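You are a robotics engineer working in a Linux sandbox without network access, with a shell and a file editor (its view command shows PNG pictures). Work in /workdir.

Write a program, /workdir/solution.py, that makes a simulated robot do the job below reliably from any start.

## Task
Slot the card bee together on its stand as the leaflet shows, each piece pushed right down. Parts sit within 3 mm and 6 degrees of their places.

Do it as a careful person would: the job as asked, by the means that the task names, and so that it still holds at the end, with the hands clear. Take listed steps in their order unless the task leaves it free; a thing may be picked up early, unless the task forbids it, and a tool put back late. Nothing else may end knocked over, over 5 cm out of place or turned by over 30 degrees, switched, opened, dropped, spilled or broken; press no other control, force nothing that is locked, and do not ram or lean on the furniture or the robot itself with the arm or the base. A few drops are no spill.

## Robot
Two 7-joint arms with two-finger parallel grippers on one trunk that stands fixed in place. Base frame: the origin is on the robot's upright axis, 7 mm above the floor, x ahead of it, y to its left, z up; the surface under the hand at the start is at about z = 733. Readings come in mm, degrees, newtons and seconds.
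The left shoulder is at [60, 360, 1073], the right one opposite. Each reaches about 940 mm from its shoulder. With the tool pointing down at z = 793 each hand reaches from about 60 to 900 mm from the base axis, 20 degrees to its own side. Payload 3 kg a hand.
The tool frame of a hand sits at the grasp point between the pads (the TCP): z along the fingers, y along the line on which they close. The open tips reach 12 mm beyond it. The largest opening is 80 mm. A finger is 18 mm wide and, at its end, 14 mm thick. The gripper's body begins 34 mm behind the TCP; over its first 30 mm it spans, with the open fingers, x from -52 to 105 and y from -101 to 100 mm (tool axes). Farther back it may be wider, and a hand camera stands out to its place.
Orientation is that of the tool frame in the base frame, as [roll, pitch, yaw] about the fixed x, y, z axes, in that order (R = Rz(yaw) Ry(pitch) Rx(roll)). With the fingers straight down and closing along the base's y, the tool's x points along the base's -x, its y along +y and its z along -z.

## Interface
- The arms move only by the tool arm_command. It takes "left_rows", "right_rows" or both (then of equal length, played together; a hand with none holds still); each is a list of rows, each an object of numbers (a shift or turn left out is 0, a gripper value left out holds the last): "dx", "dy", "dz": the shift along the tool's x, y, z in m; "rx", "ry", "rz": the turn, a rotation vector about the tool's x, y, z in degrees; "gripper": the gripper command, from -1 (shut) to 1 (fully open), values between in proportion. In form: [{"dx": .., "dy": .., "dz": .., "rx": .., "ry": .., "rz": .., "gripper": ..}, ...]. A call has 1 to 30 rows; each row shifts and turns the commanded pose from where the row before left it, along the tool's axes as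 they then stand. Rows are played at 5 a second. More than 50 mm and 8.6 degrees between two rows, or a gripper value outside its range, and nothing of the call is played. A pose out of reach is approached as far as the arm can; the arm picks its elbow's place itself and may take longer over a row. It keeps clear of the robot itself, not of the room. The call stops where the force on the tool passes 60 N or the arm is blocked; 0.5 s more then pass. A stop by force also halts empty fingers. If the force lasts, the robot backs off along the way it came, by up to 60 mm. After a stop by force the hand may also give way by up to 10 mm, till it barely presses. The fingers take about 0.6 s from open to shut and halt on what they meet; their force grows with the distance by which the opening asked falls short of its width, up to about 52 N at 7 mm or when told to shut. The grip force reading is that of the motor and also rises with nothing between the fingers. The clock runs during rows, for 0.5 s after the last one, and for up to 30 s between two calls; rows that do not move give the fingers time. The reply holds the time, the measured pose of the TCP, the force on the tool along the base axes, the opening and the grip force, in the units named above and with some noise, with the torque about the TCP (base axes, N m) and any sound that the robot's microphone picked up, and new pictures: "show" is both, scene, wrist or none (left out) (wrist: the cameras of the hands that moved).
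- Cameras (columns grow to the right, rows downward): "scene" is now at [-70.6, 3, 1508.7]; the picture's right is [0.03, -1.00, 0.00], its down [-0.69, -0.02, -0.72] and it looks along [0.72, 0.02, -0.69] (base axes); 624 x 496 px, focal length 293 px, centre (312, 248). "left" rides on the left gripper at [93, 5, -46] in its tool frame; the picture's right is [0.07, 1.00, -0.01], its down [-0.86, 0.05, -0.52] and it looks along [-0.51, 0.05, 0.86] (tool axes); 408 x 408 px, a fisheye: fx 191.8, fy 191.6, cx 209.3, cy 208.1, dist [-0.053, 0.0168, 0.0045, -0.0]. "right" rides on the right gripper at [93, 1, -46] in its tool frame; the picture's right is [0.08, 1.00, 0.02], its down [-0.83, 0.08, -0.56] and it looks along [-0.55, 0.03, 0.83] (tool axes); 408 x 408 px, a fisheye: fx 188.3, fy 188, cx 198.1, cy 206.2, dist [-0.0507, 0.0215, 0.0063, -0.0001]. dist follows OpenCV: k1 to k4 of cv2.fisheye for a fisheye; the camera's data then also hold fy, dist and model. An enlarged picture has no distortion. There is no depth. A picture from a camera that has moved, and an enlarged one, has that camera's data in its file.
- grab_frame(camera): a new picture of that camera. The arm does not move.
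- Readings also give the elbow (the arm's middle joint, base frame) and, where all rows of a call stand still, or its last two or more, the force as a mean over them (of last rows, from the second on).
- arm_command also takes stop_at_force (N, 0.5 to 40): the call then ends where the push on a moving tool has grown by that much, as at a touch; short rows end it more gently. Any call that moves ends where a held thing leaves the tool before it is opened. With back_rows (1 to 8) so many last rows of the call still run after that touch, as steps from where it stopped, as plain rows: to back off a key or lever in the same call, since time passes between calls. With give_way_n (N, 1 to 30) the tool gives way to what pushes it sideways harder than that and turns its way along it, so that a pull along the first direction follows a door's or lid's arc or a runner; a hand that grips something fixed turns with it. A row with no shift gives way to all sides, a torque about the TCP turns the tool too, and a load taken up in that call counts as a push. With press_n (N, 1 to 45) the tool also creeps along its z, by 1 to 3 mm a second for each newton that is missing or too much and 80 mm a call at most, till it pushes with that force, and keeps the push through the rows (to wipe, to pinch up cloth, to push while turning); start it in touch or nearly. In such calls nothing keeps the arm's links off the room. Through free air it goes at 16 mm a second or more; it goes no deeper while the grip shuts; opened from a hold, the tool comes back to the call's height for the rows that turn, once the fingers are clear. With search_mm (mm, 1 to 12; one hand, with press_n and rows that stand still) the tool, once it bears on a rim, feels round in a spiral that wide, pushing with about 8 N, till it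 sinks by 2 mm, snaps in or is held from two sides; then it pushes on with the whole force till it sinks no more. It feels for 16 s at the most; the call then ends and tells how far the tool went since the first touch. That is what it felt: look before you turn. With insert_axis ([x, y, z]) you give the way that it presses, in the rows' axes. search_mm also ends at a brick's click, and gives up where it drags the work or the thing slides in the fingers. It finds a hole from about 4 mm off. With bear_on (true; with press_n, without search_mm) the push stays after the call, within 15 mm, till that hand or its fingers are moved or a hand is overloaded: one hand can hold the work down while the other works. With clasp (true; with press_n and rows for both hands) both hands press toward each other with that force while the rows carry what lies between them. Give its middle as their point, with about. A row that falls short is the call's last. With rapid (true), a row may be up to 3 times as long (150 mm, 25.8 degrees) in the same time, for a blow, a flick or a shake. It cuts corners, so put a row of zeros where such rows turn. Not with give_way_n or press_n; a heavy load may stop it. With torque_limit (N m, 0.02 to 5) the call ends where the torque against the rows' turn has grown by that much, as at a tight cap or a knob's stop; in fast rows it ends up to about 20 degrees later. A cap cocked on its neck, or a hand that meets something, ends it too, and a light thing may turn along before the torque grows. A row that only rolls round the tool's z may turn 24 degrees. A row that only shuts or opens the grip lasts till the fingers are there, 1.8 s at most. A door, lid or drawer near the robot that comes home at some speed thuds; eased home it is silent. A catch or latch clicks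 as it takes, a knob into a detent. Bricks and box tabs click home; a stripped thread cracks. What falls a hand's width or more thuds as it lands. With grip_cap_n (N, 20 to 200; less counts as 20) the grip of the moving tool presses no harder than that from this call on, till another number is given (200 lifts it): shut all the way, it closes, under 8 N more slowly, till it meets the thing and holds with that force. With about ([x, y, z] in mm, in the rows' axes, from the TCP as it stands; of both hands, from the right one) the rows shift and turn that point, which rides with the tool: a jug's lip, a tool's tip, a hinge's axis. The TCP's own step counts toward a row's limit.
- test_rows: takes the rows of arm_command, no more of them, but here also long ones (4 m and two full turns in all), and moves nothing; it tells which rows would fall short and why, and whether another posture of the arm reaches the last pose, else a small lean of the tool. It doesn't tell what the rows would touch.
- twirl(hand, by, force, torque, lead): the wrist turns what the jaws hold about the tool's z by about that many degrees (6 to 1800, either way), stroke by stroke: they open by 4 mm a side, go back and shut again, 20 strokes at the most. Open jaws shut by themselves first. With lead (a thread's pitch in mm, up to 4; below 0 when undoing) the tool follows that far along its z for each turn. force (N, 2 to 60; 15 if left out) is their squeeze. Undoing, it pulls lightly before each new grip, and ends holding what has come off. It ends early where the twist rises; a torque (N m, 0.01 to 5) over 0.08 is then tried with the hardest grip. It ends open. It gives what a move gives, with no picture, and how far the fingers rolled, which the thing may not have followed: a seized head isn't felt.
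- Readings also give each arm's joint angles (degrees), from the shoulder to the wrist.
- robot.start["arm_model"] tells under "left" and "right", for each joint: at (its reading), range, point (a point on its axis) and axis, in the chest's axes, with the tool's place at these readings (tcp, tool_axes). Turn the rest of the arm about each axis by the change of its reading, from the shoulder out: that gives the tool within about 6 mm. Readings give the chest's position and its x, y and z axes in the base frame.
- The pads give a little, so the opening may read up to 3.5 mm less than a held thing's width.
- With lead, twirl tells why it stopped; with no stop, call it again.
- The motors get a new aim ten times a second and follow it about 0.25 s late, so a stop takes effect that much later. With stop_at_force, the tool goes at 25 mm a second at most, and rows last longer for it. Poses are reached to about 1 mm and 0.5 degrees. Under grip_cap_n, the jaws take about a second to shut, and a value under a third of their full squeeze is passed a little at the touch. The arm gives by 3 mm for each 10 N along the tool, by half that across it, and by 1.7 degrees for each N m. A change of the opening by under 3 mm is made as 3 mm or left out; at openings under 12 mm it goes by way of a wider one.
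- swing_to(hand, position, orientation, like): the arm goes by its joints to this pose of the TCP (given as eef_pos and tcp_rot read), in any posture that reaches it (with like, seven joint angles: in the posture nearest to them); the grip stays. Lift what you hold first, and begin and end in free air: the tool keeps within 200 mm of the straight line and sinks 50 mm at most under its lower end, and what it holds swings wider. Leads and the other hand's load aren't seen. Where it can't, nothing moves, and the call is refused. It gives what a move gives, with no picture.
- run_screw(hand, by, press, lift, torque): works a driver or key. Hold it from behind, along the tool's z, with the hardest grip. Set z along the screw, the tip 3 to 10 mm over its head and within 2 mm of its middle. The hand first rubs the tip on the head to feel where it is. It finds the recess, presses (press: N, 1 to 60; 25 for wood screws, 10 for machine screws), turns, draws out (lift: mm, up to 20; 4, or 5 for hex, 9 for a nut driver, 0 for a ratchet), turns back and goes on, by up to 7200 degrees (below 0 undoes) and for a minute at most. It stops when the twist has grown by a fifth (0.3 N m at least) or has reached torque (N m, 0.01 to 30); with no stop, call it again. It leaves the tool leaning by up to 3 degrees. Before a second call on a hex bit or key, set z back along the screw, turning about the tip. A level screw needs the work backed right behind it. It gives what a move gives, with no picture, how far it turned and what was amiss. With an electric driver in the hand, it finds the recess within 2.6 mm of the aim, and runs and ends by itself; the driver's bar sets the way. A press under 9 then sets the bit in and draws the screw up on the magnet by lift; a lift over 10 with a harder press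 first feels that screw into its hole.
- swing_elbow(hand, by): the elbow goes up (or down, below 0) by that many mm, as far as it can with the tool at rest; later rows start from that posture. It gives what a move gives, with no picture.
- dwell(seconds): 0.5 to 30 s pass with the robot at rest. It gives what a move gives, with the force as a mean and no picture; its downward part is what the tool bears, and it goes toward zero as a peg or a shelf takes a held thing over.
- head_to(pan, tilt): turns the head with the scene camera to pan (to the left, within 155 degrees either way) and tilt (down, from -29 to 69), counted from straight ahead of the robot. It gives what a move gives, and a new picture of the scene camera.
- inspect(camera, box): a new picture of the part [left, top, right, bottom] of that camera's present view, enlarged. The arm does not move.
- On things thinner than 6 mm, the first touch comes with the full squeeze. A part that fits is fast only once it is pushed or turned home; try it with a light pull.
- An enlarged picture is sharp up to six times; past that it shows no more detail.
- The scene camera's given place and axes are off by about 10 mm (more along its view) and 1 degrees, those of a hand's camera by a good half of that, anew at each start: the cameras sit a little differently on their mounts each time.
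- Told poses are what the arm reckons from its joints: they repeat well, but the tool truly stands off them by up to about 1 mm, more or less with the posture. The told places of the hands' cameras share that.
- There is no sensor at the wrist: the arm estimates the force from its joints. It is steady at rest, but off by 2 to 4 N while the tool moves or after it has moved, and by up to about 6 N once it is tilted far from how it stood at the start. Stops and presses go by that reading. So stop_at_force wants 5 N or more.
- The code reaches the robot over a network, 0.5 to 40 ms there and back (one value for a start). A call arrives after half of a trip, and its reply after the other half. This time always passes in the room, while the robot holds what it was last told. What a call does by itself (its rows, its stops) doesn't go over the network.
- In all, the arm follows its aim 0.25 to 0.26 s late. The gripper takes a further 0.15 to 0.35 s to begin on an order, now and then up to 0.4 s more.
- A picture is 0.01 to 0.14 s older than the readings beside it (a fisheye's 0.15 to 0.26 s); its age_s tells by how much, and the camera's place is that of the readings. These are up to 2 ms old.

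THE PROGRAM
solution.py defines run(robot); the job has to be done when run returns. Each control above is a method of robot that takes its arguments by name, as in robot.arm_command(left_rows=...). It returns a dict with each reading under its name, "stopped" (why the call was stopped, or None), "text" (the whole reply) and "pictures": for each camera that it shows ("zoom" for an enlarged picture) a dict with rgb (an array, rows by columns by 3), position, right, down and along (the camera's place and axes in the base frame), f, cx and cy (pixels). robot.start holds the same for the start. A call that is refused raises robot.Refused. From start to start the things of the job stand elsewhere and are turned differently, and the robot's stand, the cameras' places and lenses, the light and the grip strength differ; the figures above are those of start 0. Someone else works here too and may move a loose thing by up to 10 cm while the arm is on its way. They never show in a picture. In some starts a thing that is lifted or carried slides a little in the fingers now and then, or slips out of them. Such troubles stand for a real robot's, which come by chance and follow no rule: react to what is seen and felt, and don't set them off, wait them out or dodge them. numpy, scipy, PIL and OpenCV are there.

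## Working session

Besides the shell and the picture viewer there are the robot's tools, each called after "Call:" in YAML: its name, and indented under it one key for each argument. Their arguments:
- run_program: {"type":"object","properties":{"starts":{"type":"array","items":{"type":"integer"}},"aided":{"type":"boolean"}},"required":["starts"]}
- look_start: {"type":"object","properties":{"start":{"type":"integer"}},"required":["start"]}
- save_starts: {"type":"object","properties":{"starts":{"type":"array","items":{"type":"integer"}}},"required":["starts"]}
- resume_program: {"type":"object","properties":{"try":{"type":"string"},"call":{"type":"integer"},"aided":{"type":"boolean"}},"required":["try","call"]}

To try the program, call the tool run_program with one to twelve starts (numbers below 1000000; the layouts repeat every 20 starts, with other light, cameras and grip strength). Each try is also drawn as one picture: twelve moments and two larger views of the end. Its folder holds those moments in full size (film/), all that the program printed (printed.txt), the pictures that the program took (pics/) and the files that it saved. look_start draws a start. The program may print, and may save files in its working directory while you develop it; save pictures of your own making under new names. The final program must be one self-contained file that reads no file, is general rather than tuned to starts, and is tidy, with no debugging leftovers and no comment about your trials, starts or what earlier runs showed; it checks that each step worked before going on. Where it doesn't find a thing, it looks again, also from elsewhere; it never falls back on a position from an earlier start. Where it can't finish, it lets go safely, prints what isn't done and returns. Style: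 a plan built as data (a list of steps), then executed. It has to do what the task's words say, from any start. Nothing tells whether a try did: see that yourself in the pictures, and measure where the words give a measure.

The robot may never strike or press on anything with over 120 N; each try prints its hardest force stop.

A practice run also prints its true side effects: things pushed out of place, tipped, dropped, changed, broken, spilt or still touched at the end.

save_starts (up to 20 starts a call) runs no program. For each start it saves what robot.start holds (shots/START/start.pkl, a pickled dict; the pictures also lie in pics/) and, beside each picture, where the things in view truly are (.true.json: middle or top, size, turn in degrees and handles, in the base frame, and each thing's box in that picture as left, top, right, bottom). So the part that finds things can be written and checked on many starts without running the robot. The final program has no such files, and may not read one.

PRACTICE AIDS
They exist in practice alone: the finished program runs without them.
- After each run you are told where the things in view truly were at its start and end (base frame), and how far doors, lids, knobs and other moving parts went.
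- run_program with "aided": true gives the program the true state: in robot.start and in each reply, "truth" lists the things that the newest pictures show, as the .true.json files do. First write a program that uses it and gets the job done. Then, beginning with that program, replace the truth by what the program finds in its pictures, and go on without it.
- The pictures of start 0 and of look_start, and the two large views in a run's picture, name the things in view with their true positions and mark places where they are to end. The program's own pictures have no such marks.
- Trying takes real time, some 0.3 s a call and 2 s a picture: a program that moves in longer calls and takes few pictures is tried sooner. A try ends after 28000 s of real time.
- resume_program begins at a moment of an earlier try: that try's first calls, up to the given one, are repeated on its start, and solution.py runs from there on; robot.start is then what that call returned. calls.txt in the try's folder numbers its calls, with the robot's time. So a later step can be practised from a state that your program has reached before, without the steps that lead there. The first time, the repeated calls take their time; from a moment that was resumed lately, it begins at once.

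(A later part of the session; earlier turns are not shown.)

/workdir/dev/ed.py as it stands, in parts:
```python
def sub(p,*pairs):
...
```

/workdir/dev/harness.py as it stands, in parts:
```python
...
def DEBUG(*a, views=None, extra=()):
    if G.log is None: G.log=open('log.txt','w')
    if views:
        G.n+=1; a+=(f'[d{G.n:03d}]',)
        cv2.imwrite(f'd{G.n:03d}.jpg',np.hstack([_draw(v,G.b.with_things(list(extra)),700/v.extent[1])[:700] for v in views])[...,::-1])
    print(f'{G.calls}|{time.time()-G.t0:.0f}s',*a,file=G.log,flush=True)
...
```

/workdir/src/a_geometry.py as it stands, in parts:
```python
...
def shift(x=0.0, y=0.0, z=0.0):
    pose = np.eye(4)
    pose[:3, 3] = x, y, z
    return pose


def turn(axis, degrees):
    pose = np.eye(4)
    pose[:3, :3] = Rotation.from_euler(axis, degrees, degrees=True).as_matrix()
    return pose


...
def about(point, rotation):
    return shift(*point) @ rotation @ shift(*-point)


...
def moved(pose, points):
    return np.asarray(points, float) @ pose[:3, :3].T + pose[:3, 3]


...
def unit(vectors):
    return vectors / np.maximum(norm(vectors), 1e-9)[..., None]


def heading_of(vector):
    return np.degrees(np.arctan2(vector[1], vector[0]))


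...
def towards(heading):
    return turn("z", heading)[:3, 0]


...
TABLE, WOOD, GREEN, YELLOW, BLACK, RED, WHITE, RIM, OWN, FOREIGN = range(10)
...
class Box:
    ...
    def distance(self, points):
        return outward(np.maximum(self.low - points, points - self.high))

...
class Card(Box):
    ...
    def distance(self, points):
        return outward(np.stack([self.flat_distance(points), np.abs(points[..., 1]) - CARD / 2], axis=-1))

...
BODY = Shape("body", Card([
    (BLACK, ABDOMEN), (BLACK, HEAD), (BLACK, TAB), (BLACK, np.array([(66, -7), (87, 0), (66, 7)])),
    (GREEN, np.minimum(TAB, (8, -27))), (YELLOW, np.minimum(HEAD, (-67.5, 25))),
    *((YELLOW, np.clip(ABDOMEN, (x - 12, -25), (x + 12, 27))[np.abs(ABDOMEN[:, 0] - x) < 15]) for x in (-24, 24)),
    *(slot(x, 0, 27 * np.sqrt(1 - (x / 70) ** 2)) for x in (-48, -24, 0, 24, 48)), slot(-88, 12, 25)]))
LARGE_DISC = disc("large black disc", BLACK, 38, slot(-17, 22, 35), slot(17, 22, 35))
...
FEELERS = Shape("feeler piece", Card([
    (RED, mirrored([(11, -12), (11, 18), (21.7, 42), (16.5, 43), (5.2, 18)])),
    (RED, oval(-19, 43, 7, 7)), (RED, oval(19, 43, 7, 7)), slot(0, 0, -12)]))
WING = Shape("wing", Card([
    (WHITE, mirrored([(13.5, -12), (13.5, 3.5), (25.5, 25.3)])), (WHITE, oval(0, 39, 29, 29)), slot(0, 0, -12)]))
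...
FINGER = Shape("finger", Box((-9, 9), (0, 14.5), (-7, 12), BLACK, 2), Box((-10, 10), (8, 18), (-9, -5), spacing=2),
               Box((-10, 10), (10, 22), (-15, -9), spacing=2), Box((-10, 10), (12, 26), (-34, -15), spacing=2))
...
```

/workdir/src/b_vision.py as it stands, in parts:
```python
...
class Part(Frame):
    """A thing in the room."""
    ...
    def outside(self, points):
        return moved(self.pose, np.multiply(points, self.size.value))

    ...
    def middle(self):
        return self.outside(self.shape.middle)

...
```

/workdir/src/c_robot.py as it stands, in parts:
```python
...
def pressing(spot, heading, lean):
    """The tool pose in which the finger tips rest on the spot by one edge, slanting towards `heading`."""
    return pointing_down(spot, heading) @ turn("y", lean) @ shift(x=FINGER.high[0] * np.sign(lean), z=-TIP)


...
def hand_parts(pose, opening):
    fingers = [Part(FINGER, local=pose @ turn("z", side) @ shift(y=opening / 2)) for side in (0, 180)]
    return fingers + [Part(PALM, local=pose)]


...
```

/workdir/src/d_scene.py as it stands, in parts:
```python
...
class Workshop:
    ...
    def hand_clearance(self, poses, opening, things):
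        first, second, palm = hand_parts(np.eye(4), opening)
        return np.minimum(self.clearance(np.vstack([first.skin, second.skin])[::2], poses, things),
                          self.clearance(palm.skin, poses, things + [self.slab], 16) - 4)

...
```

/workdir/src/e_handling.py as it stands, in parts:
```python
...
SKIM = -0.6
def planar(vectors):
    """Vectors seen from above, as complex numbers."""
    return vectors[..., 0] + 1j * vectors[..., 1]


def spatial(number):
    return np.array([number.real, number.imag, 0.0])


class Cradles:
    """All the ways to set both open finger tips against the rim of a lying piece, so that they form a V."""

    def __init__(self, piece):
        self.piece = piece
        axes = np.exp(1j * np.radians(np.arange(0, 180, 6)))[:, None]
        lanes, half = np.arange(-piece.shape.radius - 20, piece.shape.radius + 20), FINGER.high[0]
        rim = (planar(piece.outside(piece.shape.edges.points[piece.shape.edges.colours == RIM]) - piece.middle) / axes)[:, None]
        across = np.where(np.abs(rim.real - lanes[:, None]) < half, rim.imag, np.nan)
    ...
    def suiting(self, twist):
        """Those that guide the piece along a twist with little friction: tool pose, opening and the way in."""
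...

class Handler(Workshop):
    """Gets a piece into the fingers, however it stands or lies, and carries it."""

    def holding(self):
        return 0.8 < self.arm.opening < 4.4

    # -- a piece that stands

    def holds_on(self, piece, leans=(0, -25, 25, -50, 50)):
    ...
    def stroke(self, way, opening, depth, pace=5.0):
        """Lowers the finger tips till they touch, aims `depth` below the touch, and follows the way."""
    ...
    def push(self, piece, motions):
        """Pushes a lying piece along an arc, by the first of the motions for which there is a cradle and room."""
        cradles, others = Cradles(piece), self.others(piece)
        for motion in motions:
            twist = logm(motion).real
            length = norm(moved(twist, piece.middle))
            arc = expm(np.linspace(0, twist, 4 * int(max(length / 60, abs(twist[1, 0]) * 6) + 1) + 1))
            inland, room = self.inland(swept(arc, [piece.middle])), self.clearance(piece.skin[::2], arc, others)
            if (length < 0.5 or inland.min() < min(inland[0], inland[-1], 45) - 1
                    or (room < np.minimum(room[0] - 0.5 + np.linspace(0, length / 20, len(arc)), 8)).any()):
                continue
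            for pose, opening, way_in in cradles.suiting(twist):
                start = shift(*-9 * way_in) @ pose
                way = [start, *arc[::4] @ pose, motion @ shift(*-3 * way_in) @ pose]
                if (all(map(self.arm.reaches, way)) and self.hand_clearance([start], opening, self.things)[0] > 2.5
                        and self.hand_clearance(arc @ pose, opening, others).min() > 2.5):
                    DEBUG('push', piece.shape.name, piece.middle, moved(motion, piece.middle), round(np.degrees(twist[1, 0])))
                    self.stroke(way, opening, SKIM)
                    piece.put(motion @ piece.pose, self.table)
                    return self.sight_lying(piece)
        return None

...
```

```bash
cd /workdir && cat src/f_job.py; cat dev/harness.py; cat /tmp/t4.py; cat /tmp/t5.py; cat dev/mk.sh
```

```text
# ---------------------------------------------------------------------------- building the bee

# A place in the bee: the kind of piece, the kind it is slotted onto, and where and how turned it sits there.
Joint = namedtuple("Joint", "shape host x z heading")
MIDDLE = Joint(LARGE_DISC, BODY, 0, 0, 90)
NEAT, PASSABLE = 0.6, 0.9
BEE_HEADING = -65.0
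BEE_OUTLINE = np.array([(-103, 0, 0), (99, 0, 0), *itertools.product((-75, 0, 70), (-45, 45), [0])])


class Builder(Handler):
    """The steps of the job."""

    def __init__(self, robot):
        super().__init__(robot)
        self.site, self.stand_set = None, False
        self.vantage = Frame()
        self.mounted = {}

    # -- setting out the work

    @property
    def rack_drawn(self):
        return self.rack.local[:3, 3] - self.rack_home

    def best_layout(self):
        """How far to slide the rack, and a site for the stand, so that all is in reach and has room."""
        outline = BEE_OUTLINE * self.size.value
        sites = self.table.pose @ table_poses(range(320, 760, 10), range(-400, 200, 10), [BEE_HEADING])
        outlines = swept(sites, outline)
        usable = ((self.arm.distance_to(outlines[:, 2:]).max(axis=1) < REACH)
                  & (self.off_rack(outlines + self.rack_drawn).min(axis=1) > 15))
        sites = self.stand.pose[None] if self.stand_set else sites[usable]
        outlines = swept(sites, outline)
        holders = self.rack.outside([(x, y + 10, 0) for _, x, y, *_ in STOCK])
        options = []
        for slide in itertools.product(range(0, -200, -20), range(0, 440, 20), [0]):
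            if self.arm.distance_to(holders + slide).max() < REACH:
                gaps = self.off_rack(outlines - slide).min(axis=1)
                costs = (np.maximum(0, 260 - self.inland(sites[:, :3, 3])) + np.maximum(0, 130 - gaps) + 999 * (gaps < 85)
                         + 999 * (sites[:, 1, 3] > self.rack.place[1] + slide[1] - 250)
                         + (80 + 0.15 * norm(slide)) * any(slide)
                         + 3 * max(0, self.arm.distance_to(holders + slide).max() - REACH + 15))
                options.append((costs.min(), slide, np.argmin(costs)))
        cost, slide, index = min(options, default=(999, 0, 0))
        if cost >= 999:
            raise Trouble("there is no room to build")
        return np.array(slide), sites[index]

    def slide_rack(self, slide, pace):
        """Slides the rack by the free strip along its front."""
        stock, home = self.riders(self.rack)[1:], self.rack.place

        def merit(way):
            return all(map(self.arm.reaches, way)), min(*self.hand_clearance(way[:1], 76, stock),
                                                        *self.hand_clearance(way[1:], 76, self.others(self.rack)))

        presses = [pressing(self.rack.outside((x, -114, 8)), heading_of(-self.rack.pose[:, 1]), lean)
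                   for x in (52, 7, -38) for lean in (-10, -15, -20)]
        self.stroke(max(([press, shift(*slide) @ press] for press in presses), key=merit), 76, 5.5, pace)
        self.rack.local = shift(*slide) @ self.rack.local
        self.park(self.arm)
        self.refind(self.rack)

    def make_room(self):
        """Slides the rack if its pieces are out of reach or leave no good site for the stand."""
        self.park(self.helper)
        for _ in range(3):
            slide, self.site = self.best_layout()
            if not slide.any():
                return
            self.slide_rack(slide, pace=2)
        raise Trouble("the rack does not slide")

    def return_rack(self):
        for _ in range(3):
            if norm(self.rack_drawn) < 25:
                return
            self.park(self.helper)
            self.slide_rack(-self.rack_drawn * (1 - 10 / norm(self.rack_drawn)), pace=5)
        raise Trouble("the rack does not slide")

    def set_stand(self):
        """Carries the stand by its block to the site."""
        arm, site = self.helper, self.site
        if self.stand.pose[:3, 0] @ site[:3, 0] < 0:
            self.stand.local = self.stand.local @ turn("z", 180)
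        holds = [pointing_down((0, 0, 32 * self.size.value - 1), side) for side in (0, 180)]
        hold = min(holds, key=lambda hold: max(abs(arm.wrist_turn(pose @ hold)) for pose in (self.stand.pose, site)))
        self.park(self.arm)
        arm.grip(55)
        self.travel(arm, shift(z=70) @ self.stand.pose @ hold)
        view = self.look(arm, self.stand.middle, 75)
        self.fit([self.stand], [view], {self.stand: 2 * ON_TABLE, view.stance: ARM_ERROR}, 6)
        if self.belief(self.stand, [view]) < SEEN:
            raise Trouble("the stand is not where it was")
        if not arm.move(self.stand.pose @ hold, pace=5, stop_at_force=10):
            raise Trouble("the fingers met something above the stand")
        arm.grip(0)
        if not 20 < arm.opening < 34:
            raise Trouble("the stand's block is not between the fingers")
        halfway = poses_along(self.stand.pose, site, norm(site[:3, 3] - self.stand.place) / 2 + 1, 360)[0]
        detour = max(0, 100 - self.off_rack(np.linspace(self.stand.place, site[:3, 3], 9)[2:]).min()) * self.rack.pose[:3, 0]
        carried = (arm.move(shift(z=4) @ arm.tool.pose, pace=2)
                   and arm.move(*(shift(z=4) @ pose @ hold for pose in (shift(*2 * detour) @ halfway, site)), pace=20, twist=5))
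        arm.move(shift(z=(site @ hold)[2, 3] - arm.tool.place[2]) @ arm.tool.pose, pace=2, stop_at_force=10)
        stood = arm.tool.pose @ np.linalg.inv(hold)
        self.stand.local = shift(*stood[:2, 3]) @ turn("z", heading_of(stood[:, 0]))
        arm.grip(80)
        if not carried:
            raise Trouble("the stand did not get to its site")
        self.stand_set = True
        self.post_helper()

    def post_helper(self):
        """Puts the right hand where its camera sees the faces of all the bee's pieces."""
        aim = self.stand.place + 75 * UP
        post = self.lookout(self.helper, aim, heading_of(self.stand.pose[:, 0]) - 45, 420, 0.55, -25)
        if np.abs(step_between(self.helper.tool.pose, post)).max() > 40:
            self.helper.grip(80)
            self.travel(self.helper, post)
            self.vantage = Frame()
            view = self.watch(self.stand.place + 45 * UP)
            self.fit(self.riders(self.stand), [view], {self.vantage: 3 * ARM_ERROR, self.stand: ON_TABLE}, 10, 600)
            DEBUG('post', self.vantage.place, self.belief(self.stand, [view]), views=[view])
            if self.belief(self.stand, [view]) < SEEN:
                raise Trouble("the stand is not where it was")

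    def watch(self, target):
        view = self.look(self.helper, target, 95)
        view.stance = self.vantage
        return view

    # -- slotting a piece in

    def host_of(self, joint):
        return next(part for part in (self.stand, *self.mounted.values()) if part.shape is joint.host)

    def seats_of(self, joint):
        """Where the joint's piece belongs; all but the body are the same either way round."""
        seat = self.host_of(joint).pose @ shift(*np.multiply((joint.x, 0, joint.z), self.size.value))
        return [seat @ turn("z", joint.heading + flip) for flip in ((0,) if joint.shape is BODY else (0, 180))]

    def seat_of(self, joint, piece):
        return max(self.seats_of(joint), key=lambda seat: seat[:3, 0] @ piece.pose[:3, 0])

    def misfit(self, joint, piece):
        return step_between(self.seat_of(joint, piece), piece.pose)

    def lead_of(self, joint):
        """How far above its seat the piece begins to enter."""
        skin = joint.host.skin
        mouth = skin[norm(skin[:, :2] - (joint.x, 0)) < 7, 2].max()
        return (mouth - joint.z - joint.shape.low[2]) * self.size.value

    def is_in_slot(self, joint, piece):
        miss = self.misfit(joint, piece)
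        return piece in self.things and norm(miss[:2]) < 10 and abs(miss[2]) < self.lead_of(joint) - 5 and norm(miss[3:]) < 25

    def error_of(self, joint):
        """What share of the tolerance the mounted piece uses up; a wing also answers for its disc."""
        miss = self.misfit(joint, self.mounted[joint])
        return max(norm(miss[:2]) / 3, miss[2] / 2.2, norm(miss[3:]) / 6, joint.shape is WING and self.error_of(MIDDLE))

    def sight_joint(self, joint, piece):
        """Measures the held piece against its slot, with the cameras of both hands."""
        host = self.host_of(joint)
        mouth = self.seat_of(joint, piece)[:3, 3] + (self.lead_of(joint) + piece.shape.low[2] * self.size.value) * UP
        views = [self.watch(mouth), self.look(self.arm, mouth, 75)]
        bee = [part for part in self.things if host.rides_on(part)]
        b = [self.stand.pose, piece.local, host.local, self.vantage.place]  # DEBUG
        self.fit(self.riders(self.stand), views, {self.stand: 2 * ON_TABLE, self.vantage: ARM_ERROR}, 7, 400)
        if self.try_poses(piece, views[:1], [piece.pose], 4 * IN_PLANE) < SURE:
            self.find(piece, views[:1], scatter(piece.pose, 20 * IN_PLANE, 5000), 3 * IN_PLANE)
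        self.fit(bee + [piece], views, {**{part: PLAY for part in bee}, self.stand: (1, 1, 0.3, 0, 0, 0.5),
                                        piece: (1, 0.2, 1, 0.4, 1, 0.4), self.vantage: ARM_ERROR}, 2.5, 100)
        DEBUG('sight', step_between(b[0], self.stand.pose), step_between(b[1], piece.local), step_between(b[2], host.local), self.vantage.place - b[3], [round(self.belief(p, [v]), 2) for p in (host, piece) for v in views], views=views)
        for part in (host, piece):
            if self.belief(part, views) < 0.6:
                raise Trouble(f"the {part.shape.name} is not where it should be")

    def above_seat(self, joint, piece, height):
        return self.seat_of(joint, piece) @ shift(z=height) @ np.linalg.inv(piece.local)

    def bring(self, joint, piece):
        """Carries the held piece to above its slot, clear of what is built so far."""
        top = max(thing.skin[:, 2].max() for thing in self.riders(self.stand))
        seats = self.seats_of(joint)
        tools = [seat @ np.linalg.inv(piece.local) for seat in seats]
        tool = max(tools, key=lambda tool: (self.arm.reaches(tool), self.merit_of(piece, tool, CARD) > -np.inf,
                                            min(norm(wrist_of(tool) - wrist_of(self.helper.tool.pose)), 240), -tool[0, 0]))
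        self.carry(piece, shift(z=top + 22 - seats[0][2, 3] - piece.shape.low[2] * self.size.value) @ tool)

    def slot_in(self, joint, piece):
        """Lowers the held piece into its slot."""
        arm, lead = self.arm, self.lead_of(joint)
        self.sight_joint(joint, piece)
        arm.go(self.above_seat(joint, piece, self.misfit(joint, piece)[2]), pace=8, twist=4)
        for _ in range(4):
            arm.move(self.above_seat(joint, piece, lead + 4), pace=5, stop_at_force=8)
            self.check_grip(piece)
            self.sight_joint(joint, piece)
            arm.settle(self.above_seat(joint, piece, lead + 2))
            if arm.move(self.above_seat(joint, piece, lead - 10), pace=2, stop_at_force=7):
                return
            self.check_grip(piece)
        raise Trouble(f"the {piece.shape.name} does not go into its slot")

    def check_grip(self, piece):
        if not self.holding():
            raise Trouble(f"the {piece.shape.name} slipped out of the fingers")

    def push_home(self, joint, piece):
        """Pushes the held piece right down in its slot and lets go of it."""
        arm = self.arm
        arm.move(self.above_seat(joint, piece, 2.5), pace=4, twist=2, stop_at_force=9)
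        if self.misfit(joint, piece)[2] < 5:
            if joint.shape is WING:  # the disc has play, and the wing draws it square
                self.mounted[MIDDLE].put(self.seat_of(MIDDLE, self.mounted[MIDDLE]), self.host_of(MIDDLE))
            arm.settle(self.above_seat(joint, piece, 1.5), (0.4, 0.3, 1.0))
        free = arm.move(self.above_seat(joint, piece, -1.2), pace=1.5, stop_at_force=8)
        DEBUG('home', free, self.misfit(joint, piece), arm.force, arm.opening)
        self.check_grip(piece)
        piece.put(piece.pose, self.host_of(joint))
        self.mounted[joint] = piece
        arm.grip(RELEASE_OPENING)
        arm.go(arm.tool.pose @ shift(z=-26), pace=4)

    def sight_bee(self, views, pieces):
        bee = self.riders(self.stand)
        stances = {view.stance: ARM_ERROR for view in views[:-1]}
        self.fit(bee, views, {self.stand: 1.5 * ON_TABLE, **stances}, 5, 200)
        for piece in pieces:
            self.fit(self.riders(piece), views, {piece: (1, 1, 2, 2, 2, 4)}, 6, 400)
        self.fit(bee, views, {**{part: PLAY for part in bee}, self.stand: (1, 1, 0.3, 0, 0, 0.5), **stances}, 2, 1)

    def true_up(self, joint):
        """Looks whether the piece sits right down and square, and sets it right if not."""
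        piece = self.mounted[joint]
        for tries_left in (3, 2, 1, 0):
            pose = min((piece.pose @ hold for hold in self.holds_on(piece, [0])),
                       key=lambda pose: (not self.arm.reaches(pose), pose[0, 0]))
            own = self.look_aslant(piece, pose)
            views = [self.watch(piece.middle), own]
            self.sight_bee(views, [piece.parent] * (joint.shape is WING) + [piece])
            DEBUG('seated', self.misfit(joint, piece), joint.shape is WING and self.misfit(MIDDLE, piece.parent), [round(self.belief(p, views), 2) for p in self.riders(self.stand)], views=views)
            if self.belief(piece, views) < 0.6:
                self.lose(piece)
                raise Trouble(f"the {piece.shape.name} is not in its place")
            hold = self.best_hold(piece, [self.seat_of(joint, piece)]) if tries_left else None
            if self.error_of(joint) < (PASSABLE if hold is None else NEAT):
                return
            if hold is None:
                raise Trouble(f"the {piece.shape.name} does not sit true")
            self.take(piece, hold)
            self.push_home(joint, piece)

    def piece_for(self, joint):
        """The piece to use: the one in hand, one that has fallen on or by the bee, else the handiest."""
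        spare = [piece for piece in self.pieces if piece.shape is joint.shape and piece not in self.mounted.values()]
        return max(spare, key=lambda piece: (
            piece is self.held, piece in self.things, self.is_in_slot(joint, piece), self.off_bee(piece.middle) < 0,
            self.best_hold(piece, self.seats_of(joint)) is not None))

    def mount(self, joint):
        piece = self.mounted.get(joint) or self.piece_for(joint)
        self.post_helper()
        if piece is not self.held and self.is_in_slot(joint, piece):
            piece.put(piece.pose, self.host_of(joint))
            self.mounted[joint] = piece
        else:
            if piece is not self.held:
                if piece.parent is self.rack and self.arm.distance_to(piece.middle) > REACH + 12:
                    self.make_room()
                self.fetch(piece, self.seats_of(joint))
                self.post_helper()
            self.bring(joint, piece)
            self.slot_in(joint, piece)
            self.push_home(joint, piece)
        self.true_up(joint)

    def inspect_bee(self):
        """Looks the whole bee over from three sides and sets right what has shifted."""
        self.post_helper()
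        for limit in (NEAT, PASSABLE, PASSABLE):
            aim = self.host_of(MIDDLE).middle + 15 * UP
            views = [self.look_from(self.arm, aim, heading, 260, 125) for heading in (95, 165)]
            views.insert(0, self.watch(aim))
            self.sight_bee(views, [piece for piece in self.mounted.values() if piece.shape is not BODY])
            for joint, piece in self.mounted.items():
                DEBUG('  bee', piece.shape.name, self.misfit(joint, piece), round(self.belief(piece, views), 2))
            DEBUG('inspected', views=views)
            if min(self.belief(piece, views) for piece in self.mounted.values()) < 0.55:
                raise Trouble("a piece of the bee is not in its place")
            crooked = [joint for joint, piece in self.mounted.items()
                       if self.error_of(joint) > limit and not (joint is MIDDLE and self.riders(piece)[1:])]
            if not crooked:
                return
            for joint in crooked:
                self.true_up(joint)
        raise Trouble("the bee does not sit true")

    # -- after a mishap

    def lose(self, piece):
        for rider in self.riders(piece):
            super().lose(rider)
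        self.mounted = {joint: piece for joint, piece in self.mounted.items() if piece in self.things}

    def back_off(self):
        """Frees both hands from the work; a piece that is still held stays in the fingers."""
        self.arm.play([{}])
        self.helper.grip(80)
        for piece in self.pieces:
            if piece.parent is self.helper.tool or (piece is self.held and not self.holding()):
                self.lose(piece)
        for arm in (self.helper, self.arm):
            if arm.tool.place[2] < self.table.place[2] + 200:
                way = -arm.tool.pose[:3, 2] + (UP if self.held else 0)
                arm.move(shift(*45 * unit(way)) @ arm.tool.pose, pace=6)
            if arm is self.helper:
                self.park(arm)

    def recover(self):
        self.back_off()
        self.take_stock()

    def clear_hands(self):
        self.back_off()
        if self.held:
            self.lay_down(self.held)
        self.park_both()


Step = namedtuple("Step", "title action joint", defaults=[None])
PLAN = [
    Step("find the things", Builder.survey),
    Step("bring the rack within reach", Builder.make_room),
    Step("set out the stand", Builder.set_stand),
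    Step("body into the stand", Builder.mount, Joint(BODY, STAND, 12, 75, 0)),
    Step("large disc onto the middle", Builder.mount, MIDDLE),
    Step("front yellow disc", Builder.mount, Joint(YELLOW_DISC, BODY, -24, 0, 90)),
    Step("rear yellow disc", Builder.mount, Joint(YELLOW_DISC, BODY, 24, 0, 90)),
    Step("front small disc", Builder.mount, Joint(SMALL_DISC, BODY, -48, 0, 90)),
    Step("rear small disc", Builder.mount, Joint(SMALL_DISC, BODY, 48, 0, 90)),
    Step("feelers onto the head", Builder.mount, Joint(FEELERS, BODY, -88, 12, 90)),
    Step("check what the wings will cover", Builder.inspect_bee),
    Step("far wing", Builder.mount, Joint(WING, LARGE_DISC, 17, 22, 90)),
    Step("near wing", Builder.mount, Joint(WING, LARGE_DISC, -17, 22, 90)),
    Step("slide the rack back", Builder.return_rack),
    Step("check the whole bee", Builder.inspect_bee),
    Step("hands clear", Builder.clear_hands),
]
TRIES = 8


def run(robot):
    execute(Builder(robot), set())


def execute(builder, done):
    robot, failures, troubled = builder.robot, Counter(), False

    def open_steps():
        return [step for step in PLAN if step not in done or (step.joint and step.joint not in builder.mounted)]

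    while open_steps() and max(failures.values(), default=0) < TRIES:
        step = open_steps()[0]
        try:
            STEP(builder, step.title, done, troubled)
            if troubled and done:
                builder.recover()
            else:
                step.action(builder, *filter(None, [step.joint]))
                done.add(step)
            troubled = False
        except (Trouble, robot.Refused) as trouble:
            print(f"{step.title}: {trouble}")
            DEBUG('TROUBLE', trouble)
            failures[step] += 1
            troubled = True
    if open_steps():
        print("Not done:", "; ".join(step.title for step in open_steps()[:-1]))
        try:
            builder.clear_hands()
        except (Trouble, robot.Refused) as trouble:
            print("The hands could not be cleared:", trouble)


# ======================= dev harness
import pickle, time, traceback, os, copy
np.set_printoptions(precision=1, suppress=True, linewidth=200, legacy='1.25')
class G: log=None; b=None; n=0; calls=0; truth={}; t0=time.time(); clock=0
def _draw(view, things, sc):
    im=cv2.resize(view.lens['rgb'],None,fx=sc,fy=sc,interpolation=cv2.INTER_CUBIC)
    for p in things:
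        m=match_edges(p,view,things+view.hands,0)
        ok=((np.abs(m.offsets)<np.maximum(1.3,.4*norm(m.gains))[:,None])*m.strengths).max(axis=1,initial=0)>0.2
        for (u,v),o in zip((view.pixels(m.points)+.5)*sc-.5,ok):
            cv2.circle(im,(int(u*16),int(v*16)),8,(0,255,255) if o else (255,0,255),-1,cv2.LINE_AA,4)
    return im
def DEBUG(*a, views=None, extra=()):
    if G.log is None: G.log=open('log.txt','w')
    if views:
        G.n+=1; a+=(f'[d{G.n:03d}]',)
        cv2.imwrite(f'd{G.n:03d}.jpg',np.hstack([_draw(v,G.b.with_things(list(extra)),700/v.extent[1])[:700] for v in views])[...,::-1])
    print(f'{G.calls}|{time.time()-G.t0:.0f}s',*a,file=G.log,flush=True)
def STEP(b,title,done,troubled):
    G.b=b; DEBUG('=====',title,'(recover)'*troubled); b.done_=[PLAN.index(x) for x in done]; SAVE(b)
def LOAD(robot,path):
    b=Builder.__new__(Builder); b.__dict__.update(_U(open(path,'rb')).load()); G.b=b
    for a in b.arms: a.play([{}])
    return b,{PLAN[i] for i in b.done_}
class _P(pickle.Pickler):
    def persistent_id(s,o):
        if isinstance(o,Spy): return 'robot'
        if isinstance(o,(Shape,type)):
            for k,v in globals().items():
                if v is o and k!='Rotation': return k
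class _U(pickle.Unpickler):
    def persistent_load(s,k): return G.robot if k=='robot' else PLAN[k][-1] if isinstance(k,int) else globals()[k]
def SAVE(b):
    d={k:v for k,v in b.__dict__.items() if k!='first_view'}
    _P(open(f'state{G.calls}.pkl','wb')).dump(d)
class Spy:
    def __init__(s,r): s.r=r; s.start=r.start; s.Refused=r.Refused
    def __getattr__(s,n):
        def f(**k):
            try: r=getattr(s.r,n)(**k)
            except s.Refused as e: DEBUG('REFUSED',n,e); raise
            finally: G.calls+=1
            x=[l for l in r['text'].split('\n') if not l.startswith(('right_','left_','chest','head','clock')) and 'of its own' not in l and 'stops so far' not in l and l.strip()[-1:]!='N']
            if (r.get('stopped') or 'heard' in r['text'] or 'short by' in r['text']) and n!='test_rows':
                h='left' if 'left_rows' in k or k.get('hand')=='left' else 'right'
                DEBUG('  !',n,{a:b for a,b in k.items() if 'rows' not in a},' '.join(x)[:300],r.get(h+'_eef_pos'),r.get(h+'_ft_force'),r.get(h+'_grip_width'),*([r.get(h+'_tcp_rot'),r.get(h+'_joint angles')] if 'short by' in r['text'] else []))
            return r
        return f
_run=run
def run(robot):
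    G.robot=Spy(robot); G.t0=time.time(); pickle.dump(robot.start,open('start.pkl','wb'))
    try: (MAIN if 'MAIN' in globals() else _run)(G.robot)
    except Exception: print(traceback.format_exc()[-700:]); DEBUG(traceback.format_exc())
    if G.b:
        SAVE(G.b); DEBUG('END k',round(G.b.size.value,3),'z',G.b.table.place[2].round(1),'slab',G.b.slab.place,heading_of(G.b.slab.pose[:,0]).round(1),'cpu',round(time.process_time()))

def TRUE(robot,name,near=None):
    T=robot.grab_frame(camera='scene')['truth']; T=T['things'] if isinstance(T,dict) else T
    T=[t for t in T if name in t['name']]
    t=min(T,key=lambda t:0 if near is None else norm(np.array(t['centre'])-near))
    return np.array([*t['centre'],t['yaw'],t['tilt']],float)
"""dry run of the pushing plans: the piece follows exactly"""
import sys,time; sys.path.insert(0,'/workdir/dev')
from replay import *
b,f=state(sys.argv[1],int(sys.argv[2]))
for a in b.arms: a.joints=[0]*7
out=[]
S.DEBUG=lambda *a,**k: out.append(a) if a[0] in('push','slide') else None
Handler.sight_lying=lambda s,p: True
Handler.sight_edge=lambda s,*a: None
Workshop.fit=lambda *a,**k: None
rnd=np.random.default_rng(int(sys.argv[3]))
print('slab',b.slab.place,'rack',b.rack.place,'stand',b.stand.place)
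for piece in [b.pieces[i] for i in (2,2,2,2,0,0,3,3,4,6,7)]:
    was=piece.local,piece.parent
    if piece not in b.things: b.things.append(piece)
    while True:
        p=np.array([rnd.uniform(300,650),rnd.uniform(-250,400),b.table.place[2]+1.5])
        piece.put(shift(*p)@turn('z',rnd.uniform(0,360))@turn('x',rnd.choice([-90,90]))@shift(*-piece.shape.middle),b.table)
        if b.inland(p)>30 and 0<b.off_work(piece.skin).min()<50: break
    out.clear(); t=time.process_time(); g=b.off_work(piece.skin).min()
    try: r=b.push_to_brink(piece) is not None
    except Trouble as e: r=e
    print(piece.shape.name[:6],p[:2].round(),round(g),r,f'{time.process_time()-t:.0f}s',' '.join(f'{o[3][0]:.0f},{o[3][1]:.0f}/{o[4]}' for o in out))
    if r is False:
        out.clear(); t=time.process_time(); print('   shove',b.shove_clear(piece) or b.drag_clear(piece),out,f'{time.process_time()-t:.0f}s')
    piece.local,piece.parent=was
    if piece.parent is b.table: b.things.remove(piece)
import sys,time; sys.path.insert(0,'/workdir/dev')
from replay import *
for sh in (BODY,WING,FEELERS,SMALL_DISC,LARGE_DISC):
    p=Part(sh,local=turn('x',-90)); c=Cradles(p); print(sh.name,len(c.spots),'top is +y, tail +x')
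    for L in ((45,100,170) if sh is BODY else (45,)):
        o=[]
        for h in range(0,360,20):
            ok=[s for s in range(-100,101,10) if next(c.suiting(logm(shift(*L*towards(h))@about(p.middle,turn('z',s))).real),None)]
            o.append(f'{min(ok)//10}:{max(ok)//10}' if ok else '-')
        print(L,' '.join(o))
#!/bin/sh
# dev build: sources + harness + optional test main
cd /workdir && cat src/?_*.py dev/harness.py $@ > solution.py && python -c "import solution"
```

```bash
cd /workdir && export OMP_NUM_THREADS=1 && cat dev/ed.py && cat dev/replay.py && cat dev/x_inject.py && sh dev/mk.sh && time python /tmp/t4.py 021_start108 118 0
```

```text
def sub(p,*pairs):
    p='/workdir/src/'+p if '/' not in p else p
    s=open(p).read()
    for a,b in zip(pairs[::2],pairs[1::2]):
        if isinstance(a,tuple):
            i=s.index(a[0]); j=s.index(a[1],i) if a[1] else len(s); s=s[:i]+b+s[j:]
        else:
            assert a in s,(p,a)
            s=s.replace(a,b)
    open(p,'w').write(s)
"""offline: kinematic fake robot that hands out a run's zoom pictures in order"""
import sys, glob, json, pickle, os
sys.path.insert(0,'/workdir')
import solution as S
from solution import *
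class Fake:
    class Refused(Exception): pass
    def __init__(s, run, first=0, arms=None):
        n=int(run.split('start')[1].split('_')[0]); s.dir=f'/workdir/runs/{run}/pics'
        f=f'/workdir/shots/{n}/start.pkl'
        s.start=pickle.load(open(f if os.path.exists(f) else f'/workdir/runs/{run}/start.pkl','rb'))
        s.r={k:v for k,v in s.start.items() if k!='pictures'}
        s.T={h:shift(*s.r[h+'_eef_pos'])@turn('xyz',s.r[h+'_tcp_rot']) for h in ('left','right')}
        s.seek(first)
    def seek(s,first):
        n=sum('inspect' in l for l in open(s.dir+'/../calls.txt').readlines()[:max(first-1,0)])
        s.files=sorted(glob.glob(s.dir+'/*_zoom.png'),key=lambda f:int(os.path.basename(f).split('_')[0]))[n:]
    def pic(s,f):
        d=json.load(open(f[:-3]+'json')); d['rgb']=cv2.imread(f)[...,::-1].copy(); return d
    def reply(s,**k):
        for h,T in s.T.items():
            s.r[h+'_eef_pos']=T[:3,3].tolist(); s.r[h+'_tcp_rot']=Rotation.from_matrix(T[:3,:3]).as_euler('xyz',degrees=True).tolist()
        return dict(s.r,stopped=None,text='',**k)
    def arm_command(s,**k):
        for h in s.T:
            for r in k.get(h+'_rows',[]):
                s.T[h]=s.T[h]@poses_from([r.get(a,0)*m for a,m in zip(('dx','dy','dz','rx','ry','rz'),(1000,1000,1000,1,1,1))])
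                if 'gripper' in r: s.r[h+'_grip_width']=max(2.5,(r['gripper']+1)*40)
        return s.reply()
    def test_rows(s,**k): return s.reply()
    def head_to(s,**k): return s.reply(pictures={'scene':s.pic(sorted(glob.glob(s.dir+'/*_scene.png'))[1])})
    def inspect(s,**k): return s.reply(pictures={'zoom':s.pic(s.files.pop(0))})
def state(run,call):
    f=Fake(run,call+1); S.G.robot=S.Spy(f); S.G.calls=call
    class U(S._U):
        def find_class(s,m,n):
            return getattr(S,n) if hasattr(S,n) and not m.startswith(('numpy','itertools','builtins')) else super().find_class(m,n)
    b=Builder.__new__(Builder); b.__dict__.update(Builder(S.G.robot).__dict__); b.__dict__.update(U(open(f'/workdir/runs/{run}/state{call}.pkl','rb')).load()); S.G.b=b
    for a in b.arms: f.T[a.name]=a.tool.pose; f.r[a.name+'_grip_width']=a.opening; f.r[a.name+'_elbow']=a.elbow
    return b,f
os.makedirs('/workdir/tmp',exist_ok=True); os.chdir('/workdir/tmp'); S.G.log=sys.stdout
HAZARD=1/110
def MAIN(robot):
    rnd=np.random.default_rng(int(abs(sum(robot.start['left_eef_pos']))*10)+SEED)
    play=Arm.play
    def faulty(s,rows,**o):
        b=G.b
        if b and s.name=='left' and b.held and 'dx' in rows[0] and getattr(b.held,'drops',0)<1:
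            hit=np.flatnonzero(rnd.random(min(len(rows),27))<HAZARD*(3 if len(rows)>12 and not o else 1))
            if len(hit):
                k=hit[0]; b.held.drops=1
                play(s,rows[:k]+[dict(rows[k],gripper=-0.7)]+rows[k+1:k+3]); play(s,[{'gripper':-1}])
                DEBUG('INJECT',b.held.shape.name,s.tool.place-b.table.place,'rack',b.off_rack(s.tool.place).round(),'bee',b.off_bee(s.tool.place).round(),s.opening)
                return False
        return play(s,rows,**o)
    Arm.play=faulty
    _run(robot)
SEED=0
slab [321.3 602.7 736.4] rack [626.5  89.2 736.4] stand [ 460.3 -221.   736.4]
body [585. 343.] 40 True 0s 483,504/100 441,489/56 483,504/0 469,563/0 465,577/0
body [ 555. -136.] 31 False 2s 522,-108/35 488,-79/0
   shove False [] 0s
body [425. 121.] 20 False 0s 348,187/78 478,412/0 501,451/0 493,496/0
   shove False [] 0s
body [ 635. -153.] 46 False 1s 
   shove False [] 0s
wing [611. 285.] 20 True 0s 562,373/-100 405,514/-59 391,573/0 387,587/0
wing [497. -82.] 25 True 1s 335,-23/53 385,63/53 430,319/0 406,514/0 391,573/0 387,587/0
feeler [ 611. -103.] 35 True 0s 565,-102/100 405,-44/49 383,-5/0 428,251/0 386,515/0 371,574/0 368,588/0
feeler [496. -63.] 24 True 0s 403,-27/-100 380,12/-35 426,268/0 386,515/0 371,574/0 368,588/0
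yellow [450.  68.] 21 True 0s 400,154/-100 446,411/-58 396,512/0 382,571/0 378,585/0
large  [408. -75.] 24 True 0s 358,12/-100 403,268/-17 416,505/0 402,564/0 398,577/0
small  [562. 309.] 38 True 0s 389,517/100 374,576/5 371,590/0
real	0m6.946s
user	0m6.707s
sys	0m0.240s
```

```bash
cd /workdir && export OMP_NUM_THREADS=1 && cat > /tmp/t6.py <<'E'
import sys,time; sys.path.insert(0,'/workdir/dev')
from replay import *
ims=[]
for sh,moves in ((BODY,[(90,60,0),(90,15,0),(0,150,0),(180,150,0),(270,100,0),(45,150,50)]),(WING,[(90,60,0),(0,100,0),(270,100,0),(270,100,90),(90,45,100),(45,100,0)]),(FEELERS,[(90,60,0),(0,100,0),(270,100,0),(270,100,90),(90,45,100),(45,100,0)]),(LARGE_DISC,[(90,60,0),(0,100,0),(270,100,0),(270,100,90),(90,45,100),(45,100,0)])):
    p=Part(sh,local=turn('x',-90)); c=Cradles(p); row=[]
    for h,L,s in moves:
        im=np.full((240,260,3),255,np.uint8); px=lambda q:(int(130+q[0]-p.middle[0]),int(120-q[1]+p.middle[1]))
        for q in p.outside(sh.edges.points[sh.edges.colours==RIM]): cv2.circle(im,px(q),0,(0,0,0))
        cs=list(c.suiting(logm(shift(*L*towards(h))@about(p.middle,turn('z',s))).real))
        for k,x in list(enumerate(cs[::2][:3]))[::-1]:
            pose,op=x[0],[v for v in x if np.ndim(v)==0][0]
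            for f in hand_parts(pose,op)[:2]:
                cv2.polylines(im,[np.array([px(q) for q in f.outside([(-9,0,0),(9,0,0),(9,14.5,0),(-9,14.5,0)])])],True,[(0,0,255),(0,180,0),(255,150,0)][k])
        cv2.arrowedLine(im,px(p.middle),px(p.middle+30*towards(h)),(255,0,255)); cv2.putText(im,f'{L}/{s} n={len(cs)//2}',(3,15),0,.45,(0,0,0))
        row.append(im)
    ims.append(np.hstack(row))
cv2.imwrite('/tmp/cr.png',np.vstack(ims))
E
python /tmp/t6.py
```

```text
(no output)
```

View /tmp/cr.png

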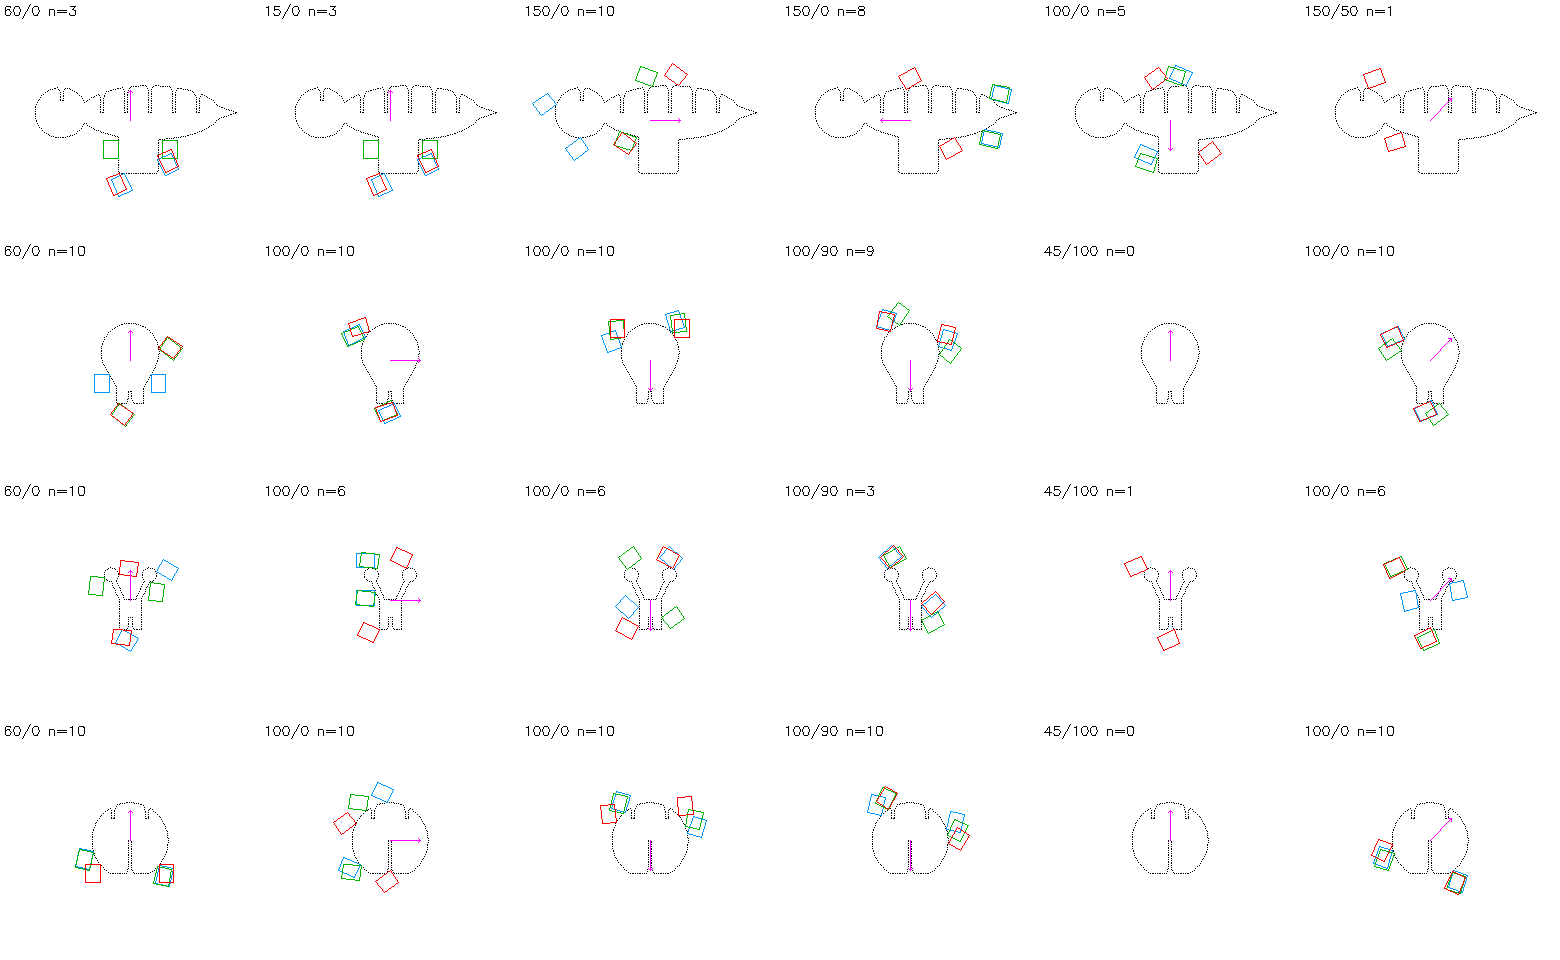

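```bash
cd /workdir && export OMP_NUM_THREADS=1 && python - <<'E'
import sys; sys.path.insert(0,'dev')
from ed import sub
sub('e_handling.py',
('class Cradles:','class Handler'),
'''# A way to guide a lying piece by its rim: the tool pose just clear of it, the one that bears on it, and the opening.
Cradle = namedtuple("Cradle", "clear bearing opening")


class Cradles:
    """The ways to set both open finger tips against the rim of a lying piece, without squeezing it."""

    def __init__(self, piece):
        self.piece = piece
        axes = np.exp(1j * np.radians(np.arange(0, 180, 6)))[:, None]
        lanes, half = np.arange(-piece.shape.radius - 20, piece.shape.radius + 20), FINGER.high[0]
        rim = piece.outside(piece.shape.edges.points[piece.shape.edges.colours == RIM])
        rim = (planar(rim - piece.middle) / axes)[:, None]
        across = np.where(np.abs(rim.real - lanes[:, None]) < half, rim.imag, np.nan)
        sides = np.array([np.fmin.reduce(across, axis=-1), np.fmax.reduce(across, axis=-1)])
        ahead, behind = (np.arctan((np.roll(sides, -step, axis=-1) - sides) / step) for step in (4, -4))
        normals = np.exp(0.5j * (ahead + behind)) * np.reshape((1j, -1j), (2, 1, 1))
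        usable = ((np.abs(ahead - behind) < 0.6).all(axis=0) & (np.abs(normals.sum(axis=0)) > 0.9)
                  & (np.abs(sides[1] - sides[0] - 46) < 32))
        self.normals = (normals * axes)[:, usable]
        self.contacts = ((lanes + half * np.clip(5 * normals.real, -1, 1) + 1j * sides) * axes)[:, usable]
        self.spots = ((lanes + 1j * sides.mean(axis=0)) * axes)[usable]
        self.headings = np.broadcast_to(np.angle(axes, deg=True), usable.shape)[usable]
        self.openings = (sides[1] - sides[0])[usable]

    def suiting(self, twist):
        """Those that guide the piece along a twist, the best first."""
        travel = planar(moved(twist, self.piece.middle))
        force, moment = travel / abs(travel), twist[1, 0] / abs(travel) * (0.6 * self.piece.shape.radius) ** 2
        if self.piece.shape is BODY:
            yield from self.at_tab_or_neck(force, moment)
        yield from self.forked(force, moment)

    def at_tab_or_neck(self, force, moment):
        """The body goes top first with the tips behind its tab, and any way with its neck loose between them."""
        body, up = self.piece, self.piece.pose[:3, 2]
        if abs(np.angle(force / planar(up), deg=True)) < 15 and abs(moment) < 8:
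            behind = pressing(body.outside((-14, 0, BODY.low[2])) - FINGER.high[0] * up, heading_of(up), 0)
            yield Cradle(shift(*-5 * up) @ behind, behind, 16)
        neck = body.outside((-63, 0, 0))
        loose = pressing(neck, heading_of(up) + 90, 0)
        lag = np.clip((moment + (planar(body.middle - neck).conj() * force).imag) / 2, -7, 7)
        yield Cradle(loose, about(neck, turn("z", lag)) @ loose, 38 * body.size.value + 4.5)

    def forked(self, force, moment):
        """The tips form a V that gives this force and moment with little friction."""
        moments = moment + np.reshape((-1, 1), (2, 1, 1)) * (0.4 * abs(moment) + 6)
        span = self.contacts[1] - self.contacts[0]
        second = span / np.abs(span) * (np.linspace(-1.2, 1.2, 25)[:, None]
                                        + 1j * (moments - (self.contacts[0].conj() * force).imag) / np.abs(span))
        slants = np.abs(np.angle([(force - second) / self.normals[0], second / self.normals[1]], deg=True))
        slants = slants.max(axis=0).min(axis=1).max(axis=0)
        order = np.argsort(slants + 10 * np.abs(np.abs(self.normals.sum(axis=0)) - 1.3) + 200 / self.openings)
        for index in order[slants[order] < 26][:60:6]:
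            pose = pressing(self.piece.middle + spatial(self.spots[index]), self.headings[index], 0)
            yield Cradle(shift(*-7 * unit(spatial(self.normals[:, index].sum()))) @ pose, pose, self.openings[index])


''',
('            for pose, opening, way_in in cradles.suiting(twist):',"                    DEBUG('push'"),
'''            for (clear, bearing, opening), flip in itertools.product(cradles.suiting(twist), (0, 180)):
                way = [clear, *arc @ bearing, motion @ clear] @ turn("z", flip)
                if (all(map(self.arm.reaches, way)) and self.hand_clearance(way[:1], opening, [piece])[0] > 1.2
                        and self.hand_clearance(way, opening, others).min() > 2.5):
''',
'self.stroke(way, opening, SKIM)','self.stroke([way[0], *way[1::4], way[-1]], opening, SKIM)')
E
sh dev/mk.sh; sed -i 's/cs\[::2\]\[:3\]/cs[:3]/; s/len(cs)\/\/2/len(cs)/; s/pose,op=x\[0\]/pose,op=x[1]/' /tmp/t6.py; python /tmp/t6.py; python /tmp/t5.py
python - <<'E'
import sys; sys.path.insert(0,'/workdir/dev')
from replay import *
p=Part(BODY,local=turn('x',-90))
for x in (-64,-63,-62,-61):
  print(x,[ (a,round(min(p.distance(f.skin).min() for f in hand_parts(pressing(p.outside((x,0,0)),a,0),42.5)[:2]),1)) for a in (0,3,5,7,9)])
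E
```

```text
body 514 top is +y, tail +x
45 -10:10 -10:10 -10:10 -10:10 -10:10 -10:10 -10:10 -10:10 -10:10 -10:10 -10:10 -10:10 -10:10 -10:10 -10:10 -10:10 -10:10 -10:10
100 -10:10 -10:10 -10:10 -10:10 -10:10 -10:10 -10:10 -10:10 -10:10 -10:10 -10:10 -10:10 -10:10 -10:10 -10:10 -10:10 -10:10 -10:10
170 -10:10 -10:10 -10:10 -10:10 -10:10 -10:10 -10:10 -10:10 -10:10 -10:10 -10:10 -10:10 -10:10 -10:10 -10:10 -10:10 -10:10 -10:10
wing 728 top is +y, tail +x
45 -10:10 -10:10 -10:10 -10:10 -8:6 -8:7 -10:10 -10:10 -10:10 -10:10 -10:10 -10:10 -10:10 -9:5 -6:10 -6:10 -6:10 -10:10
feeler piece 255 top is +y, tail +x
45 -10:10 -10:10 -10:10 -10:10 -10:7 -10:10 -10:10 -10:10 -10:10 -10:10 -10:10 -10:10 -10:9 -10:10 -10:10 -10:10 -10:10 -10:10
small black disc 619 top is +y, tail +x
45 -10:8 -10:10 -8:10 -8:10 -10:10 -10:10 -10:8 -10:8 -10:10 -10:10 -8:10 -8:8 -7:8 -7:7 -7:7 -7:7 -7:8 -10:7
large black disc 885 top is +y, tail +x
45 -8:9 -9:8 -8:9 -7:10 -6:10 -10:8 -10:8 -10:8 -10:9 -9:9 -7:9 -9:8 -9:7 -8:7 -7:9 -7:10 -6:10 -6:9
-64 [(0, 1.2), (3, 0.2), (5, -0.6), (7, -0.6), (9, -1.1)]
-63 [(0, 1.8), (3, 0.8), (5, -0.1), (7, -0.6), (9, -0.7)]
-62 [(0, 2.4), (3, 1.3), (5, 0.6), (7, -0.1), (9, -0.6)]
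-61 [(0, 2.8), (3, 1.9), (5, 1.2), (7, 0.5), (9, -0.3)]
```

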